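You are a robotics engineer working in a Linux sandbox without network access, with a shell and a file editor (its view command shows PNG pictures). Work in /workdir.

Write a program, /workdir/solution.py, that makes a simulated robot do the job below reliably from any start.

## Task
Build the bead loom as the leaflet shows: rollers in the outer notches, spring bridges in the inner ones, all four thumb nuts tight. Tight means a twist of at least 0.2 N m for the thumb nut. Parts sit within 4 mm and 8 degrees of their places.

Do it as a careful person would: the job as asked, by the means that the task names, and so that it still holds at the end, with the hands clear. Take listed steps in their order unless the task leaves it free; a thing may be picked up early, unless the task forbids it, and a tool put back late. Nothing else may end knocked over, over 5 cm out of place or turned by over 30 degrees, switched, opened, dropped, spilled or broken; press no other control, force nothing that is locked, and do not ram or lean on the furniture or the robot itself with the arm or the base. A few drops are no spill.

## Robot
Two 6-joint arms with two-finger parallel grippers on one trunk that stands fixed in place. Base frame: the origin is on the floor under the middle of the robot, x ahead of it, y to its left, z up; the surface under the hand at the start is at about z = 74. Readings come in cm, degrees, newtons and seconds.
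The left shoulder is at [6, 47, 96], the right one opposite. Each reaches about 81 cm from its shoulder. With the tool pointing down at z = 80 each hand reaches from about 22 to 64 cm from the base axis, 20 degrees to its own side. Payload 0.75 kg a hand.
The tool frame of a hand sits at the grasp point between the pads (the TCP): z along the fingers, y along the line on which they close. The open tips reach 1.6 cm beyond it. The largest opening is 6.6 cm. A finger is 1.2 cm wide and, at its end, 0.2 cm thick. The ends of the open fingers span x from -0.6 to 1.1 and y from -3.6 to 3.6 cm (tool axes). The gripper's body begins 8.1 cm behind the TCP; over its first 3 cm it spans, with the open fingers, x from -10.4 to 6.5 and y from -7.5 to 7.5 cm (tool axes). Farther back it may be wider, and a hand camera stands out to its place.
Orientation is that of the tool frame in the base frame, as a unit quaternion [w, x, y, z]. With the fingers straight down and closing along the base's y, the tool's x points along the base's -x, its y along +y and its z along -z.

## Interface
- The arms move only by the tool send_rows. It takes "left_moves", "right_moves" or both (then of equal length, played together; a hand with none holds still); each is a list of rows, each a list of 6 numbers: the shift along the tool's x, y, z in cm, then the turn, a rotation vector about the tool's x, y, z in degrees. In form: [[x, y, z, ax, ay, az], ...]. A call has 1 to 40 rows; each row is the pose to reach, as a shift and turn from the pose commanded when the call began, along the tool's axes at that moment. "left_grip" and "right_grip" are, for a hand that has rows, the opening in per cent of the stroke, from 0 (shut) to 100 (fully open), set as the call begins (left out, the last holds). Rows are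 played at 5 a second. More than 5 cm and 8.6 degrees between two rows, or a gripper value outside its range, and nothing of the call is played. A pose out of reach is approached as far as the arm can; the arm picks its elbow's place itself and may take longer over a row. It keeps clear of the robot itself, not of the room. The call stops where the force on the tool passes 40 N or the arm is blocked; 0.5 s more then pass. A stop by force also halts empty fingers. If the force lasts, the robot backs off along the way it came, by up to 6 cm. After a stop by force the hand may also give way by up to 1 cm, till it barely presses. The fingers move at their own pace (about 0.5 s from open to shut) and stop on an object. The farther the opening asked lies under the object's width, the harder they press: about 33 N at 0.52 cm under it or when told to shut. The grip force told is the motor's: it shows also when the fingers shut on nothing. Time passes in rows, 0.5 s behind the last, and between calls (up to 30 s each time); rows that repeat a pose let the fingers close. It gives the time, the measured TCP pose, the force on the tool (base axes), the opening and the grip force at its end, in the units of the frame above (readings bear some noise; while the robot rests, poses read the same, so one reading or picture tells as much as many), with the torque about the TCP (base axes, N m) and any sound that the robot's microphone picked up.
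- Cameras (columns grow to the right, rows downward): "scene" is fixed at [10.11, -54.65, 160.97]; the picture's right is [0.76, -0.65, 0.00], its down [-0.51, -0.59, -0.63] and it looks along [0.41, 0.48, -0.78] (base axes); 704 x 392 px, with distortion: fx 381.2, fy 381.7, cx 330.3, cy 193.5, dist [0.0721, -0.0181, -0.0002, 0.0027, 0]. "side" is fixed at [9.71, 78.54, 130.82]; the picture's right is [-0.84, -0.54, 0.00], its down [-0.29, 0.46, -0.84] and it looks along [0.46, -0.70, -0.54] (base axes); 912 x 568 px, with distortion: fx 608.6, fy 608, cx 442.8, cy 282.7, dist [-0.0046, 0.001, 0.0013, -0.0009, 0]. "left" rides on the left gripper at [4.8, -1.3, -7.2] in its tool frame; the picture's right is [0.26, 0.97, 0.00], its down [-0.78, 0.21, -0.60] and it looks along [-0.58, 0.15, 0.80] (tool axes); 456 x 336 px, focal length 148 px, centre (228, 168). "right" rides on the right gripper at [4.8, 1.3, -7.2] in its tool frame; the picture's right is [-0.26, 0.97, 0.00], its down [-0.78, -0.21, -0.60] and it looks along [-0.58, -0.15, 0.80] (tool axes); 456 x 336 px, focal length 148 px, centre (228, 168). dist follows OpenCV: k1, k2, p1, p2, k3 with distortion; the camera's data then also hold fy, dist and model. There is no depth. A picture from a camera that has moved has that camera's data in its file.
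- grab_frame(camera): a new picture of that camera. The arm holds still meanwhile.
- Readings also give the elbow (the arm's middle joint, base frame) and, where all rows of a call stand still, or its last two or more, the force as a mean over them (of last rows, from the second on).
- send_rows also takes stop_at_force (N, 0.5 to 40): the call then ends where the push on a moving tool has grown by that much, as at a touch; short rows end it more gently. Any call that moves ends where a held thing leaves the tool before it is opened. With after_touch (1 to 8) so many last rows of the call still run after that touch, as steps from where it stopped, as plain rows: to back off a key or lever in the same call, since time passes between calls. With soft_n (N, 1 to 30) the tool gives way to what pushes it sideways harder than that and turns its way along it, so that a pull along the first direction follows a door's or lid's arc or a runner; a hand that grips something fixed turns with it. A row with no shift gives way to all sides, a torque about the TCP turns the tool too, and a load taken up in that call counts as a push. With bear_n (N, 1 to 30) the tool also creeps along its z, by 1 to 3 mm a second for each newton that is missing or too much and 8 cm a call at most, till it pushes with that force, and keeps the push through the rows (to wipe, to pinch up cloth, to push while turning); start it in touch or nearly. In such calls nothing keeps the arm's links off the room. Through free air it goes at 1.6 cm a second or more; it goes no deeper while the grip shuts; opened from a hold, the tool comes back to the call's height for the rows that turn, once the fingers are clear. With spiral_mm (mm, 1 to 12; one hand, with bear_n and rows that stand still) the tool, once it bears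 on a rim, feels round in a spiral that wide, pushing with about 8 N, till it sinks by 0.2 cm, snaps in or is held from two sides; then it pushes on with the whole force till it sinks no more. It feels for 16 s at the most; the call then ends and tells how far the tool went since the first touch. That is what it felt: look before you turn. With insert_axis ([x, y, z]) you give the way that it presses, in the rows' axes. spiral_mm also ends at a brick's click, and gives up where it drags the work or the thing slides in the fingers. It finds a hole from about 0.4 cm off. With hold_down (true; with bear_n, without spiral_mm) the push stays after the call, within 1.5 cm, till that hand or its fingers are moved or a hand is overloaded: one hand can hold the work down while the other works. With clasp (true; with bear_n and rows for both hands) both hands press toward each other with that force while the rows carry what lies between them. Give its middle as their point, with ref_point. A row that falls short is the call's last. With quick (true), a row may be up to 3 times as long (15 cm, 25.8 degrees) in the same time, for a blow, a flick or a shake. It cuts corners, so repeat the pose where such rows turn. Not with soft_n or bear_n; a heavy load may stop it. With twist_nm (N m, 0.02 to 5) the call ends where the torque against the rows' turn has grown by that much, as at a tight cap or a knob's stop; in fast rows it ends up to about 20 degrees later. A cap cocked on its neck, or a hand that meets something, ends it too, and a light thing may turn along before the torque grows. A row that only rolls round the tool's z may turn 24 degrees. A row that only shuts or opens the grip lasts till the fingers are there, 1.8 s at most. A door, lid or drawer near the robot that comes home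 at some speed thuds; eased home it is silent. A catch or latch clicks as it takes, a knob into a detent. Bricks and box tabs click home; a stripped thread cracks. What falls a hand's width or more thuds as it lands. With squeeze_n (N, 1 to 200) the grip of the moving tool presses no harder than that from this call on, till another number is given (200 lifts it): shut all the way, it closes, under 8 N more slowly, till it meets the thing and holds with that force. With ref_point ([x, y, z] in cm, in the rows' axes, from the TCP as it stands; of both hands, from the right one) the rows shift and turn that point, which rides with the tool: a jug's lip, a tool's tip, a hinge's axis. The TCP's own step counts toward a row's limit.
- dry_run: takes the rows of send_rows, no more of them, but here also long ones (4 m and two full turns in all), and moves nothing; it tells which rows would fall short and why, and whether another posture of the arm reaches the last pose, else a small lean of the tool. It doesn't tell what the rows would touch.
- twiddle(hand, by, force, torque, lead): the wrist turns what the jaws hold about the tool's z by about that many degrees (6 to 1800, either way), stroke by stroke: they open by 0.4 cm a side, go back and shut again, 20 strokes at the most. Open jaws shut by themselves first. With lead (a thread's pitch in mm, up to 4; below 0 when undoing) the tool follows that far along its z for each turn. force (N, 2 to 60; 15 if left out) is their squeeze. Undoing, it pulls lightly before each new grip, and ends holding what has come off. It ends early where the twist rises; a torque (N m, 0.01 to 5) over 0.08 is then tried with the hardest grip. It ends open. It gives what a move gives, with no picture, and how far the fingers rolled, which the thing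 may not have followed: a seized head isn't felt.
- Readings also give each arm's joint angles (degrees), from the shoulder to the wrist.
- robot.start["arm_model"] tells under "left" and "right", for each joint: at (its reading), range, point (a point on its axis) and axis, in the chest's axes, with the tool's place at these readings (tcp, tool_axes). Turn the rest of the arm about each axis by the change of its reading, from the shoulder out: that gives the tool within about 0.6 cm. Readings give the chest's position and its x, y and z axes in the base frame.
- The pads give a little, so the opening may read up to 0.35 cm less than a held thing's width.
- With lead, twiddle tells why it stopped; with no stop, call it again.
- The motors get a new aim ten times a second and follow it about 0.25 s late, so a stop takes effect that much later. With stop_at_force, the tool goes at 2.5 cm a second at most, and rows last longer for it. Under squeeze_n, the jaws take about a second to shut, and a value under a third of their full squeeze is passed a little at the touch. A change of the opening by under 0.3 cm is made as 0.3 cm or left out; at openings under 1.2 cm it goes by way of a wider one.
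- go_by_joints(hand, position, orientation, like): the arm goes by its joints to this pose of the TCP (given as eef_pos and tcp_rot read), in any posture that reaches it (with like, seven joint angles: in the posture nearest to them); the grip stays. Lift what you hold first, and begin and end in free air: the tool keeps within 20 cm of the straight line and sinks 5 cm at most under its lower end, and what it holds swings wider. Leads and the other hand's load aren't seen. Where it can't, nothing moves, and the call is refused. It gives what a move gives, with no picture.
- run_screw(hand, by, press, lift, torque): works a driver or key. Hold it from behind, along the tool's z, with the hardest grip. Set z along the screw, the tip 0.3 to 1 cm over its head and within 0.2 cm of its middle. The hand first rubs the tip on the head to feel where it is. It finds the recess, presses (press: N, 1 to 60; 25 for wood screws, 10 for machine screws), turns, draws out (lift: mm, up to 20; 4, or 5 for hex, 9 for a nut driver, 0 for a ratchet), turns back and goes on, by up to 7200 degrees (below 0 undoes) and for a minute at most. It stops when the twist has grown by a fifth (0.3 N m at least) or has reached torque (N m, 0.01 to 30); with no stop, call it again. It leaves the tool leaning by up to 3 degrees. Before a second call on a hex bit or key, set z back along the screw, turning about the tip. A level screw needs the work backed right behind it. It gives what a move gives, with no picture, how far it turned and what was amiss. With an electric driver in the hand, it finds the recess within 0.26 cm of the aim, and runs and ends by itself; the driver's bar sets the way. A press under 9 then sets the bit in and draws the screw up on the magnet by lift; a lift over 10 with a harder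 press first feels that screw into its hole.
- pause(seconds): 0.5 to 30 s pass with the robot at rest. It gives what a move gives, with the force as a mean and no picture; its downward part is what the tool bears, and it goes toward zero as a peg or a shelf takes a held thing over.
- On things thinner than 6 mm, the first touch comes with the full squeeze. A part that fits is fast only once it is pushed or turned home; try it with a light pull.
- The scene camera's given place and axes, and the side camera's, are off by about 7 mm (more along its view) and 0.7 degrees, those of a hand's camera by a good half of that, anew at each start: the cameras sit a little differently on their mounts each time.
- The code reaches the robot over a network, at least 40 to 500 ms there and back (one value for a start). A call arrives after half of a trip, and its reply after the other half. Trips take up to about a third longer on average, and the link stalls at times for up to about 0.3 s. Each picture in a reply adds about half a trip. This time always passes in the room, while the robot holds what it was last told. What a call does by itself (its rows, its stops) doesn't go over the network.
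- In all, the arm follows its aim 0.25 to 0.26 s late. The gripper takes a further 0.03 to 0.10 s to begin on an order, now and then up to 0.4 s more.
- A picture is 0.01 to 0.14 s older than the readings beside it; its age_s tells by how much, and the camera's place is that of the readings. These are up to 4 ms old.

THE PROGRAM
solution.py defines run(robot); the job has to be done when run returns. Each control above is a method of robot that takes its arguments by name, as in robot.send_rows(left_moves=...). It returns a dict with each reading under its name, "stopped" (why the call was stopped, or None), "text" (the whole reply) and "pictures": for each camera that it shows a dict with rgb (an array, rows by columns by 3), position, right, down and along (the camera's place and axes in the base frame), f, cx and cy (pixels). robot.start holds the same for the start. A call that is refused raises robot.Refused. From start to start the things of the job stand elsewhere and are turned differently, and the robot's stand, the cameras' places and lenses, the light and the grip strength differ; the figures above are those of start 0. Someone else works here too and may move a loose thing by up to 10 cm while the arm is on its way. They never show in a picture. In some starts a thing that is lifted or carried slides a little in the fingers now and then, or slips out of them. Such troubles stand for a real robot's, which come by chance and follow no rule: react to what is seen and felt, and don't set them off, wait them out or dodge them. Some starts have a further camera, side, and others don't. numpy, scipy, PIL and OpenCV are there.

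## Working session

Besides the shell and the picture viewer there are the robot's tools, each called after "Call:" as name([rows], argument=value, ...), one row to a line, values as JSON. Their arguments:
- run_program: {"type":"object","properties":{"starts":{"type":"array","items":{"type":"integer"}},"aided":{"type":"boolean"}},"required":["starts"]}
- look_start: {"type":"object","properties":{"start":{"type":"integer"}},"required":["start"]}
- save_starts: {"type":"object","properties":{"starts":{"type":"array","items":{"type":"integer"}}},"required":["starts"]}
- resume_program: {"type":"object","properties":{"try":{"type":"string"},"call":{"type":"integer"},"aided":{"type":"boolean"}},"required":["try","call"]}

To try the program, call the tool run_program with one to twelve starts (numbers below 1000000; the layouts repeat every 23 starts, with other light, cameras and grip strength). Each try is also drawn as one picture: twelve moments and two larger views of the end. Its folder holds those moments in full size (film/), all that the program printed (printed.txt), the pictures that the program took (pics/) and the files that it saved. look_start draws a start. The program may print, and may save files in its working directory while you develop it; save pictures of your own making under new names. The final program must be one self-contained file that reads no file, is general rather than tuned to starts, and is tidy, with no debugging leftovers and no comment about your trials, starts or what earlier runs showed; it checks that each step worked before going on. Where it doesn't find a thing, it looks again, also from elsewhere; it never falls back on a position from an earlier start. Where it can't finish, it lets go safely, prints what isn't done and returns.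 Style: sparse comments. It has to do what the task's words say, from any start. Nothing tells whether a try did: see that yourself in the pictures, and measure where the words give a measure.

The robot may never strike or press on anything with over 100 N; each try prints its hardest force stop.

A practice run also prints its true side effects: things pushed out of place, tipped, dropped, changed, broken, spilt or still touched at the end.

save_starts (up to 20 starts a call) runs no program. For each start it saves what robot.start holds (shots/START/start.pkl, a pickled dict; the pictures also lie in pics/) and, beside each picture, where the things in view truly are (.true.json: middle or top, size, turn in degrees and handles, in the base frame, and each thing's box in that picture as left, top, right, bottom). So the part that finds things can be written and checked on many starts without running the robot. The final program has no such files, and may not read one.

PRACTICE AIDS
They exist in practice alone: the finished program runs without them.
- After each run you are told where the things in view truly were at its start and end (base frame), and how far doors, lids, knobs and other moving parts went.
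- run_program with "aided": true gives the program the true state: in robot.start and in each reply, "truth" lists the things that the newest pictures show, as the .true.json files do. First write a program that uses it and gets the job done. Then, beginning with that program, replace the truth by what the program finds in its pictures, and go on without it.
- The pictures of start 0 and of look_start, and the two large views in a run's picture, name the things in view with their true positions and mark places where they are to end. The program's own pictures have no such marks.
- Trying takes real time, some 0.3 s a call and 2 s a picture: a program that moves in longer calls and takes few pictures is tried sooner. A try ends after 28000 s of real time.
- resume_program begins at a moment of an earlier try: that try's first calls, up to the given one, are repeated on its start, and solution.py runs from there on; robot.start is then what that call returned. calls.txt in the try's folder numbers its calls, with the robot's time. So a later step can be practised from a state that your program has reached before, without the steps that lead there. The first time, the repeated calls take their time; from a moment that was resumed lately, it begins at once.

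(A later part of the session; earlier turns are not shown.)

```bash
cd /workdir; pgrep -af label2; cat nets/label.log | tail; ls data | wc -l; wc -l src/*; free -m
```

```text
153
    82 src/a_math.py
   123 src/b_shapes.py
    78 src/c_arm.py
    56 src/d_net.py
   323 src/e_fit.py
   266 src/f_scene.py
   253 src/g_plan.py
   162 src/h_motion.py
   225 src/i_job.py
   249 src/j_build.py
   116 src/k_seat.py
    67 src/l_nut.py
    92 src/m_run.py
  2092 total
               total        used        free      shared  buff/cache   available
Mem:            3984         576        3074          13         573        3408
Swap:              0           0           0
```

```bash
cd /workdir; cat src/a_math.py src/b_shapes.py src/f_scene.py
```

```text
import base64
import collections
import functools
import itertools
import zlib

import cv2
import numpy as np
from scipy import ndimage
from scipy.spatial.distance import cdist
from scipy.spatial.transform import Rotation

X, Y, Z = np.eye(3)


class Trouble(Exception):
    """A step did not work."""


def unit(v):
    return v / (np.linalg.norm(v, axis=-1, keepdims=True) + 1e-12)


def rot(v):
    """Rotation matrix of a rotation vector in degrees."""
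    return cv2.Rodrigues(np.radians(np.asarray(v, float)))[0]


def rotvec(R):
    return np.degrees(Rotation.from_matrix(R[:3, :3]).as_rotvec())


def pose(p=(0, 0, 0), R=None):
    T = np.eye(4)
    T[:3, 3] = p
    if R is not None:
        T[:3, :3] = R
    return T


def inv(T):
    return pose(-T[:3, :3].T @ T[:3, 3], T[:3, :3].T)


def apply(T, P):
    return np.asarray(P, float) @ T[:3, :3].T + T[:3, 3]


def shifted(T, d):
    return pose(T[:3, 3] + d, T[:3, :3])


def frame(y, z):
    """Axes with exactly this z and with y as near to the given one as can be."""
    z = unit(np.asarray(z, float))
    x = unit(np.cross(y, z))
    return np.column_stack([x, np.cross(z, x), z])


def angle(a, b):
    return np.degrees(np.arctan2(np.linalg.norm(np.cross(a, b)), np.dot(a, b)))


def gap(A, B):
    return np.linalg.norm(A[:3, 3] - B[:3, 3]), np.linalg.norm(rotvec(A[:3, :3].T @ B[:3, :3]))


def heading(deg):
    return np.array([np.cos(np.radians(deg)), np.sin(np.radians(deg)), 0.0])


def bearing(v):
    return np.degrees(np.arctan2(v[1], v[0]))


def downward(yaw):
    """Tool axes with the fingers down and the camera looking along this heading."""
    return frame(heading(yaw + 90), -Z)


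def grid(*spans):
    return np.stack(np.meshgrid(*spans, indexing='ij'), -1)


# ---------------------------------------------------------------- shapes (cm)

class Shape:
    """A union of boxes (low, high) and rods (axis, centre, radius, half length), with the edges that show."""

    def __init__(self, boxes=(), rods=(), holes=(), step=0.25):
        self.boxes = np.array(boxes, float).reshape(-1, 2, 3)
        self.rods = [(a, np.array(c, float), r, h) for a, c, r, h in rods]
        self.step = step
        edges = [self.creases()] if len(boxes) else []
        for a, c, r, h in self.rods:
            edges += [self.ring(a, c + s * h * np.eye(3)[a], r) for s in (-1, 1)]
        edges += [self.ring(2, np.array(c, float), r) for c, r in holes]
        self.edges = np.vstack(edges)
        self.low, self.high = self.edges[:, :3].min(0), self.edges[:, :3].max(0)
        self.middle = (self.low + self.high) / 2
        self.radius = np.linalg.norm(self.high - self.low) / 2
        self.pieces = [grid(*box.T).reshape(-1, 3) for box in self.boxes]
        self.pieces += [np.vstack([self.ring(a, c + s * h * np.eye(3)[a], r)[:, :3] for s in (-1, 1)])
                        for a, c, r, h in self.rods]
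        self.corners = np.vstack(self.pieces)
        P = np.random.default_rng(0).uniform(self.low, self.high, (600, 3))
        self.filling = P[self.distance(P) < 0][:120]

    def along(self, a, b):
        n = max(1, round(np.linalg.norm(b - a) / self.step))
        return np.hstack([a + np.outer((np.arange(n) + 0.5) / n, b - a), np.tile((b - a) / n, (n, 1))])

    def ring(self, axis, centre, radius):
        n = max(10, round(2 * np.pi * radius / self.step))
        t = np.arange(n)[:, None] * 2 * np.pi / n
        u, v = np.eye(3)[axis - 2], np.eye(3)[axis - 1]
        return np.hstack([centre + radius * (np.cos(t) * u + np.sin(t) * v),
                          2 * np.pi * radius / n * (np.cos(t) * v - np.sin(t) * u)])

    def creases(self):
        cuts = [np.unique(self.boxes[:, :, i].round(4)) for i in range(3)]
        out = []
        for a in range(3):
            u, v, w = np.eye(3)[[a - 2, a - 1, a]]
            probes = 0.01 * np.array([u + v, u - v, -u - v, v - u])
            for s, t, i in itertools.product(cuts[a - 2], cuts[a - 1], range(len(cuts[a]) - 1)):
                p, q = (s * u + t * v + c * w for c in cuts[a][i:i + 2])
                P = ((p + q) / 2 + probes)[:, None]
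                if ((P > self.boxes[:, 0]) & (P < self.boxes[:, 1])).all(2).any(1).sum() % 2:
                    out.append(self.along(p, q))
        return np.vstack(out)

    def outline(self, eye):
        """Points and tangents of all edges, with the rods' contours as seen from the eye."""
        out = [self.edges]
        for a, c, r, h in self.rods:
            w = np.eye(3)[a]
            v = (eye - c) * (1 - w)
            k = r / (np.linalg.norm(v) + 1e-9)
            for s in (-1, 1) if k < 1 else ():
                p = c + r * (k * unit(v) + s * np.sqrt(1 - k * k) * np.cross(w, unit(v)))
                out.append(self.along(p - h * w, p + h * w))
        return np.vstack(out)

    def hit(self, eye, D, shrink=0.0):
        """Where the rays eye + t D first enter the shape; inf where they miss it."""
        D = np.where(np.abs(D) < 1e-9, 1e-9, D)
        best = np.full(len(D), np.inf)
        for low, high in self.boxes:
            a, b = (low + shrink - eye) / D, (high - shrink - eye) / D
            t0, t1 = np.minimum(a, b).max(1), np.maximum(a, b).min(1)
            best = np.where((t0 < t1) & (t0 > 0), np.minimum(best, t0), best)
        for k, c, r, h in self.rods:
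            e, flat = eye - c, 1 - np.eye(3)[k]
            A, B = (D * D) @ flat, D @ (e * flat)
            root = np.sqrt(np.maximum(B * B - A * (e * e @ flat - (r - shrink) ** 2), 0))
            a, b = (shrink - h - e[k]) / D[:, k], (h - shrink - e[k]) / D[:, k]
            t0 = np.maximum((-B - root) / A, np.minimum(a, b))
            t1 = np.minimum((root - B) / A, np.maximum(a, b))
            best = np.where((t0 < t1) & (t0 > 0), np.minimum(best, t0), best)
        return best

    def distance(self, P):
        """Signed distance of points from the surface."""
        q = [np.maximum(low - P, P - high) for low, high in self.boxes]
        for k, c, r, h in self.rods:
            e = P - c
            q.append(np.stack([np.hypot(e[:, k - 1], e[:, k - 2]) - r, np.abs(e[:, k]) - h,
                               np.full(len(P), -9.0)], 1))
        q = np.array(q)
        return (np.linalg.norm(np.maximum(q, 0), axis=2) + np.minimum(q.max(2), 0)).min(0)


def block(x, y, z):
    """A box from three spans; a single number is a half width."""
    return np.array([(-s, s) if np.isscalar(s) else sorted(s) for s in (x, y, z)]).T


TABLE, MAT = 74.0, 0.8
STUD_X, STUD_Y, STUD_TOP, PLATE, POCKET = 10.0, 4.8, 8.9, 1.95, 1.5
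NOTCH_X, NOTCH_Z, SEAT_Z = 1.9, 4.12, 4.97
SIGNS = (-1, 1)
COUNTS = {'cheek': 4, 'roller': 2, 'bridge': 2, 'bar': 4, 'nut': 4}

SHAPES = {
    'base': Shape(
        [block(14.5, 6.7, (0, POCKET)), block(14.5, STUD_Y - 1.0, (0, PLATE)), block(STUD_X - 3.6, 6.7, (0, PLATE))]
        + [block(14.5, (s * (STUD_Y + 1.0), s * 6.7), (0, PLATE)) for s in SIGNS]
        + [block((s * (STUD_X + 3.6), s * 14.5), 6.7, (0, PLATE)) for s in SIGNS],
        [(2, (s * STUD_X, t * STUD_Y, (STUD_TOP + POCKET) / 2), 0.25, (STUD_TOP - POCKET) / 2)
         for s in SIGNS for t in SIGNS], step=0.45),
    'mat': Shape([block(11.8, 10.3, (0, 0.5)), block(11.4, 10.1, (0, MAT))], step=0.7),
    'leaflet': Shape([block((0, 0.2), 21.0, (0, 29.8))], step=1.0),
    'chocks': Shape([block(2.0, (s * 1.15, s * 1.45), (0, 0.7)) for s in SIGNS]),
    'cheek': Shape(
        [block(3.5, 0.9, (0, NOTCH_Z)), block(NOTCH_X - 0.48, 0.9, (0, SEAT_Z))]
        + [block((s * (NOTCH_X + 0.48), s * 3.5), 0.9, (0, SEAT_Z)) for s in SIGNS]
        + [block((s * 3.07, s * 3.5), 0.9, (0, 5.5)) for s in SIGNS],
        holes=[((0, 0, SEAT_Z), 0.34), ((0, 0, 0), 0.34)]),
    'roller': Shape(rods=[(0, (0, 0, 0), 1.1, 3.7), (0, (0, 0, 0), 0.39, 6.0)]),
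    'bridge': Shape([block(3.7, 0.6, (0, 2.4)), block(5.8, 0.4, (0, 0.8))], [(0, (0, 0, 2.57), 0.33, 3.15)]),
    'bar': Shape([block(2.9, 0.9, (0, 1.1))], holes=[((0, 0, 1.1), 0.34), ((0, 0, 0), 0.34)]),
    'nut': Shape(rods=[(2, (0, 0, 0.93), 1.25, 0.47), (2, (0, 0, 0.23), 0.7, 0.23)],
                 holes=[((0, 0, 1.4), 0.3), ((0, 0, 0), 0.3)], step=0.2),
}


# ---------------------------------------------------------------- what stands on the table

# the ways that a part can rest, as turns from its upright pose
UPRIGHT, ON_SIDE, ON_END, UPSIDE_DOWN = np.eye(3), rot(X * 90), rot(Y * 90), rot(X * 180)
RESTS = {'cheek': [UPRIGHT, ON_SIDE, ON_END, UPSIDE_DOWN], 'roller': [UPRIGHT], 'bridge': [UPRIGHT, ON_SIDE],
         'bar': [UPRIGHT, ON_SIDE], 'nut': [UPRIGHT, ON_END, UPSIDE_DOWN]}
# the rests in which a part may be set down on its way to a seat, the most useful first
STAGES = {'cheek': [UPRIGHT, ON_END, ON_SIDE], 'roller': [UPRIGHT], 'bridge': [UPRIGHT], 'bar': [UPRIGHT],
          'nut': [UPRIGHT, ON_END]}
CELL, LOW_THINGS = 0.5, 8
AREA = np.arange(14, 92, CELL), np.arange(-76, 76, CELL)


def pooled(views, fields, P):
    """Mean over the views of each one's (for, against) at the points P, with the near views counting most."""
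    total, flat = 0, P.reshape(len(P), -1, 3)
    for v, field in zip(views, fields):
        u, depth = v.project(flat)
        weight = v.inside(u, depth) * (15 / np.maximum(np.linalg.norm(flat - v.camera()[:3, 3], axis=-1), 15)) ** 2
        total = total + weight * np.array([sample(f, u) for f in field])
    return (total[0] / (total.sum(0) + 0.02)).reshape(P.shape[:-1]), total.sum(0).reshape(P.shape[:-1])


def nearest_views(views, point, count):
    """The views that show this point best."""
    def worth(v):
        u, depth = v.project(point + grid(*[[-1.5, 1.5]] * 3).reshape(1, -1, 3))
        return (v.inside(u, depth) * sample(v.clear, u)).mean() / np.linalg.norm(point - v.camera()[:3, 3])
    worths = np.array([worth(v) for v in views])
    return [views[i] for i in np.argsort(-worths)[:count] if worths[i] > 0.3 * worths.max()]


class Scene:
    """The base, the mats, the parts, and a map of everything else."""

    def __init__(self, views, before=None):
        self.views, self.parts = list(views), []
        self.base, = self.find_plates('base', 1, PLATE)
        if before:
            same_way = self.base.T[:3, 0] @ before.base.T[:3, 0] > 0
            before.base.T = self.base.T @ pose(R=rot(Z * (0 if same_way else 180)))
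            self.base, self.parts = before.base, [b for b in before.parts if b.on]
        self.mats = self.find_plates('mat', 2, MAT)
        self.calibrate([24, 20, 16, 12, 9, 7, 5, 4, 3])
        self.find_parts(self.views)
        self.calibrate([3, 2, 2])
        self.map_clutter()

    def bodies(self):
        return [self.base] + self.mats + self.parts

    def chocks(self):
        """The rails for a roller on the outer side of each mat."""
        middle = sum(m.T[1, 3] for m in self.mats) / 2
        return [Body('chocks', m.T @ pose([-3.9, 7.5 * np.sign(m.T[1, 3] - middle), MAT])) for m in self.mats]

    def loose(self):
        return [b for b in self.parts if b.on is None]

    def seated(self):
        return [b for b in self.parts if b.on is self.base]

    def lacks(self, kind):
        return sum(b.kind == kind for b in self.parts) < COUNTS[kind]

    def find_plates(self, kind, count, height):
        G = grid(*AREA, [TABLE + height])[:, :, 0]
        share, _ = pooled(self.views, [(v.share(kind), v.share('table')) for v in self.views], G)
        gain, found = (share - 0.4).astype(np.float32), []
        window = grid(*[np.arange(-17, 17.1, CELL)] * 2, [0.5]).reshape(-1, 3)
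        yaws = np.arange(-90, 90, 5)
        stamps = [(SHAPES[kind].distance(window @ rot(Z * yaw)) < 0).reshape(69, 69).astype(np.float32) for yaw in yaws]
        for _ in range(count):
            scores = np.array([cv2.filter2D(gain, -1, stamp) for stamp in stamps])
            k, i, j = np.unravel_index(scores.argmax(), scores.shape)
            found.append(Body(kind, pose([*G[i, j, :2], TABLE], rot(Z * yaws[k]))))
            gain[np.linalg.norm(G - G[i, j], axis=-1) < 18] = -1
        return found

    def floor(self, P):
        """Height of the table, mat or base under these points."""
        z = np.full(len(P), TABLE)
        for body, top in [(m, MAT) for m in self.mats] + [(self.base, PLATE)]:
            z[(np.abs(apply(inv(body.T), P)[:, :2]) < body.shape.high[:2]).all(1)] = TABLE + top
        return z

    def resting(self, kind, R, point):
        """The pose in which a part with these axes lies over this point."""
        shape = SHAPES[kind]
        P = (shape.edges[::3, :3] - shape.middle) @ R.T + [*point[:2], 0]
        return pose([*point[:2], (self.floor(P) - P[:, 2]).max()] - R @ shape.middle, R)

    def prior(self, body, across=1.0, turn=15.0):
        """What is known of a pose without a picture: it lies level, unless it is perched or leans on an edge."""
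        if body.kind not in COUNTS:
            level = pose([*body.T[:2, 3], TABLE], frame(body.T[:3, 1], Z))
            return level, [across, across, 0.02, 0.05, 0.05, turn], np.eye(3)
        R = body.T[:3, :3]
        up = R[2] * [0, 1, 1] if body.kind == 'roller' else max(np.r_[np.eye(3), -np.eye(3)], key=R[2].dot)
        if body.kind == 'nut' and not up[2]:
            up = R[2] * [1, 1, 0]
        lean = np.cross(R @ unit(up), Z)
        level = self.resting(body.kind, rot(unit(lean) * angle(R @ up, Z)) @ R, body.centre())
        if body.T[2, 3] > level[2, 3] + 1.8:
            return body.T, [0.3, 0.3, 0.2, 4, 4, 6], np.eye(3)
        rim = apply(level, (body.shape.corners - body.shape.middle) * 1.25 + body.shape.middle)
        if np.ptp(self.floor(rim)) > 0:
            return body.T, [across, across, 0.3, 10, 10, turn], np.eye(3)
        return level, [across, across, 0.08, 2, 2, turn], np.eye(3)

    def calibrate(self, reaches):
        for reach in reaches:
            priors = {b: self.prior(b, 3.0) for b in [self.base] + self.mats + self.loose()}
            adjust(self.views, list(priors) + self.seated(), priors, [reach], calibrate=True)

    def judge(self, body, views, votes):
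        """The area (cm2) by which the views bear a part out, that as a share of its own, and its edges' share."""
        gain = area = weights = 0
        for v, (pro, contra) in zip(views, votes):
            m = v.mask(body) > 0
            depth = max(v.project(apply(body.pose(v), body.shape.middle))[1], 4)
            weight = np.linalg.norm(body.centre() - v.camera()[:3, 3]) ** -2
            gain += (pro[m].sum() - contra[m].sum()) * (depth / v.f) ** 2 * weight
            area += (pro[m].sum() + contra[m].sum()) * (depth / v.f) ** 2 * weight
            weights += weight
        found, length = np.sum([v.support(body, self.bodies()) for v in views], 0)
        return gain / weights, gain / (area + 0.1 * weights), found / (length + 1)

    def locate(self, kind, point, views, guess=None):
        """The pose in which a part near this point fits the views best, with its judgement."""
        shape, step = SHAPES[kind], 0.3
        views = nearest_views(views, point, 5)
        votes = [v.votes(kind, self.parts) for v in views]
        if not views:
            return None, (0, 0, 0)
        slide = int((0.5 * shape.radius + 0.6) / step)
        span = np.arange(-slide - shape.radius // step - 2, slide + shape.radius // step + 3) * step
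        G = grid(point[0] + span, point[1] + span, TABLE + np.arange(0, 10, step))
        share, seen = pooled(views, votes, G)
        gain = (share - 0.5) * np.minimum(seen * 20, 1)
        slides = grid(*[np.arange(-slide, slide + 1)] * 2, [0]).reshape(-1, 3)
        tries = []
        for rest in RESTS[kind] + [rot(X * 35)] * (kind == 'nut'):
            turns = []
            for yaw in range(0, 360, 15) if kind != 'nut' else range(0, 360 if abs(rest[2, 2]) < 0.9 else 1, 30):
                R = rot(Z * yaw) @ rest
                cells = np.round((apply(self.resting(kind, R, point), shape.filling) - G[0, 0, 0]) / step).astype(int)
                scores = gain[tuple((cells + slides[:, None]).T)].mean(0)
                turns.append((scores.max(), self.resting(kind, R, point + step * slides[scores.argmax()])))
            turns.sort(key=lambda t: -t[0])
            other = [t for t in turns if 70 < gap(t[1], turns[0][1])[1] and t[0] > turns[0][0] - 0.1]
            tries += turns[:1] + other[:1] * (rest is not UPRIGHT)
        results = []
        tries += [] if guess is None else [(max(t[0] for t in tries), guess)]
        for score, T in tries:
            if score > max(t[0] for t in tries) - 0.3:
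                body = Body(kind, T)
                for reach in (7, 5, 3, 2):
                    adjust(views, [body], {body: self.prior(body)}, [reach], self.bodies(), play=0)
                results.append((body, self.judge(body, views, votes)))
        most = max(r[1][0] for r in results)
        return max(results, key=lambda r: r[1][0] / max(most, 0.1) + 0.5 * r[1][1] + r[1][2]
                   + 0.1 * (r[0].T[2, 2] > 0.6))

    def find_parts(self, views):
        """Adds the missing parts that these views show."""
        fields = [(v.share('table', 'mat', 'base'), v.share('other', 'leaflet')) for v in views]
        top = ndimage.uniform_filter(pooled(views, fields, grid(*AREA, [TABLE])[:, :, 0])[0], 25) > 0.3
        for kind in COUNTS:
            G = grid(*AREA, [TABLE + MAT / 2 + SHAPES[kind].middle[2] + (kind == 'roller')])[:, :, 0]
            untried, failures = top.copy(), 0
            while self.lacks(kind) and failures < 3:
                share, _ = pooled(views, [v.votes(kind, self.parts) for v in views], G)
                share = ndimage.gaussian_filter(share, 1.0 if kind == 'nut' else 1.8) * untried
                peak = G[np.unravel_index(share.argmax(), share.shape)]
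                if share.max() < 0.15:
                    break
                body, (_, fill, edges) = self.locate(kind, peak, views)
                untried[np.linalg.norm(G - peak, axis=-1) < 1.5] = 0
                if fill > 0 and edges > 0.25 and fill + edges > 0.65:
                    self.parts.append(body)
                else:
                    failures += 1

    def find_leaflet(self):
        """Fits the leaflet, beginning with the line along which it meets the table."""
        G = grid(*AREA, [TABLE + 0.5])[:, :, 0]
        paper = pooled(self.views, [(v.share('leaflet'), v.share('table', 'mat')) for v in self.views], G)[0] > 0.7
        foot = G[paper & (np.cumsum(paper, 0) == 1)]
        if len(foot) < 20:
            raise Trouble('the leaflet is not in sight')
        a, b = (np.median(half, 0) for half in np.array_split(foot[foot[:, 1].argsort()], 2))
        leaflet = Body('leaflet', pose((a + b) / 2, frame(b - a, Z) @ rot(Y * 28)))
        for reach in (30, 24, 18, 12, 8, 6, 5):
            adjust(self.views, [leaflet], {leaflet: (leaflet.T, [3, 3, 0.3, 0.5, 5, 5], np.eye(3))}, [reach], play=0)
        return leaflet

    def map_clutter(self):
        """Distances from the low things around, by carving away all that the views see through."""
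        G = grid(AREA[0][::2], AREA[1][::2], TABLE + np.arange(0.5, LOW_THINGS))
        solids = [v.share('other', 'leaflet') for v in self.views]
        share, seen = pooled(self.views, [(s * v.clear, (1 - s) * v.clear) for s, v in zip(solids, self.views)], G)
        bare = (share[:, :, 0] < 0.5) & (seen[:, :, 0] > 0.02)
        middle = np.abs(G[0, :, 0, 1] - self.base.T[1, 3]) < 35
        self.front = G[np.argmax(bare[:, middle].mean(1) > 0.7), 0, 0, 0]
        solid = np.cumprod(share * (seen + 0.02) >= 0.8 * seen, axis=2) > 0
        solid[G[:, 0, 0, 0] < self.front + 4] = False
        solid = np.pad(ndimage.binary_opening(solid, np.ones((2, 2, 1))), [(0, 0), (0, 0), (0, 8)])
        self.field = ndimage.distance_transform_edt(~solid) - ndimage.distance_transform_edt(solid) + solid - 0.5
        self.corner, self.leaflet = G[0, 0, 0].copy(), self.find_leaflet()

    def clutter(self, P):
        low = ndimage.map_coordinates(self.field, (P - self.corner).T, order=1, mode='nearest')
        return np.minimum(low, self.leaflet.shape.distance(apply(inv(self.leaflet.T), P)) - 0.7)

    def room(self, P, skip=None):
        """How far each of these points is from everything but the part that is skipped."""
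        d = np.minimum(P[:, 2] - TABLE, self.clutter(P))
        for body in self.bodies() + self.chocks():
            if skip not in (body, body.on or body) and not isinstance(body.on, Chain):
                Q = apply(inv(body.pose()), P)
                near = np.maximum(body.shape.low - Q, Q - body.shape.high).max(1) < np.minimum(d, 5)
                if near.any():
                    d[near] = np.minimum(d[near], body.shape.distance(Q[near]))
        return d

    def in_sight(self, body, view):
        """The share of a part's picture that is its own kind, or None where the view doesn't tell."""
        u, depth = view.project(apply(body.pose(view), body.shape.filling))
        pro, contra = (sample(f, u[None])[0] * view.inside(u, depth) for f in view.votes(body.kind))
        return pro.sum() / (pro + contra).sum() if (pro + contra).mean() > 0.5 and depth.max() < 35 else None

    def update(self, view):
        """Fits a new view, and with it the things that it shows. Tells whether the base is where it is believed."""
        seen = {b: self.in_sight(b, view) for b in self.loose()}
        self.parts = [b for b in self.parts if seen.get(b) is None or seen[b] > 0.2]
        tool, poses = view.tool, {b: b.T for b in self.bodies()}
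        for search in (False, True):
            if search:
                adjust([view], [self.base], {self.base: self.prior(self.base, 3)}, [24, 18, 13, 10], self.bodies(), play=0)
            priors = {b: self.prior(b, 0.2, 3) for b in self.loose() if seen[b] is not None}
            priors[self.base] = self.prior(self.base, 0.5, 3)
            priors.update({m: self.prior(m, 0.1, 0.3) for m in self.mats})
            adjust([view], list(priors) + self.seated(), priors, [8, 5, 3, 2, 2], self.bodies())
            found, length = view.support(self.base, self.bodies())
            if found > 0.4 * length - 15:
                return True
            view.tool = tool
            for body, T in poses.items():
                body.T = T
        return False

    def free_spots(self, radius, skip):
        """Level spots on the table, the mats or the base's middle with this much room around them."""
        G = grid(np.arange(self.front + 6, 62, 1.5), np.arange(-46, 46, 1.5), [0.0]).reshape(-1, 3)
        G[:, 2] = self.floor(G)
        ring = np.array([heading(a) * r for a in range(0, 360, 30) for r in (0.5, 1)])
        P = (G[:, None] + radius * ring).reshape(-1, 3)
        level = (self.floor(P) == P[:, 2]).reshape(len(G), -1).all(1)
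        for chocks in self.chocks():
            level &= np.linalg.norm(G - chocks.centre(), axis=1) > radius + 4
        G = G[level]
        P = (G[:, None] + (radius + 1.2) * ring + 1.2 * Z).reshape(-1, 3)
        return G[(self.room(P, skip).reshape(len(G), -1) > 1.0).all(1) & (self.room(G + 1.2 * Z, skip) > 1.0)]
```

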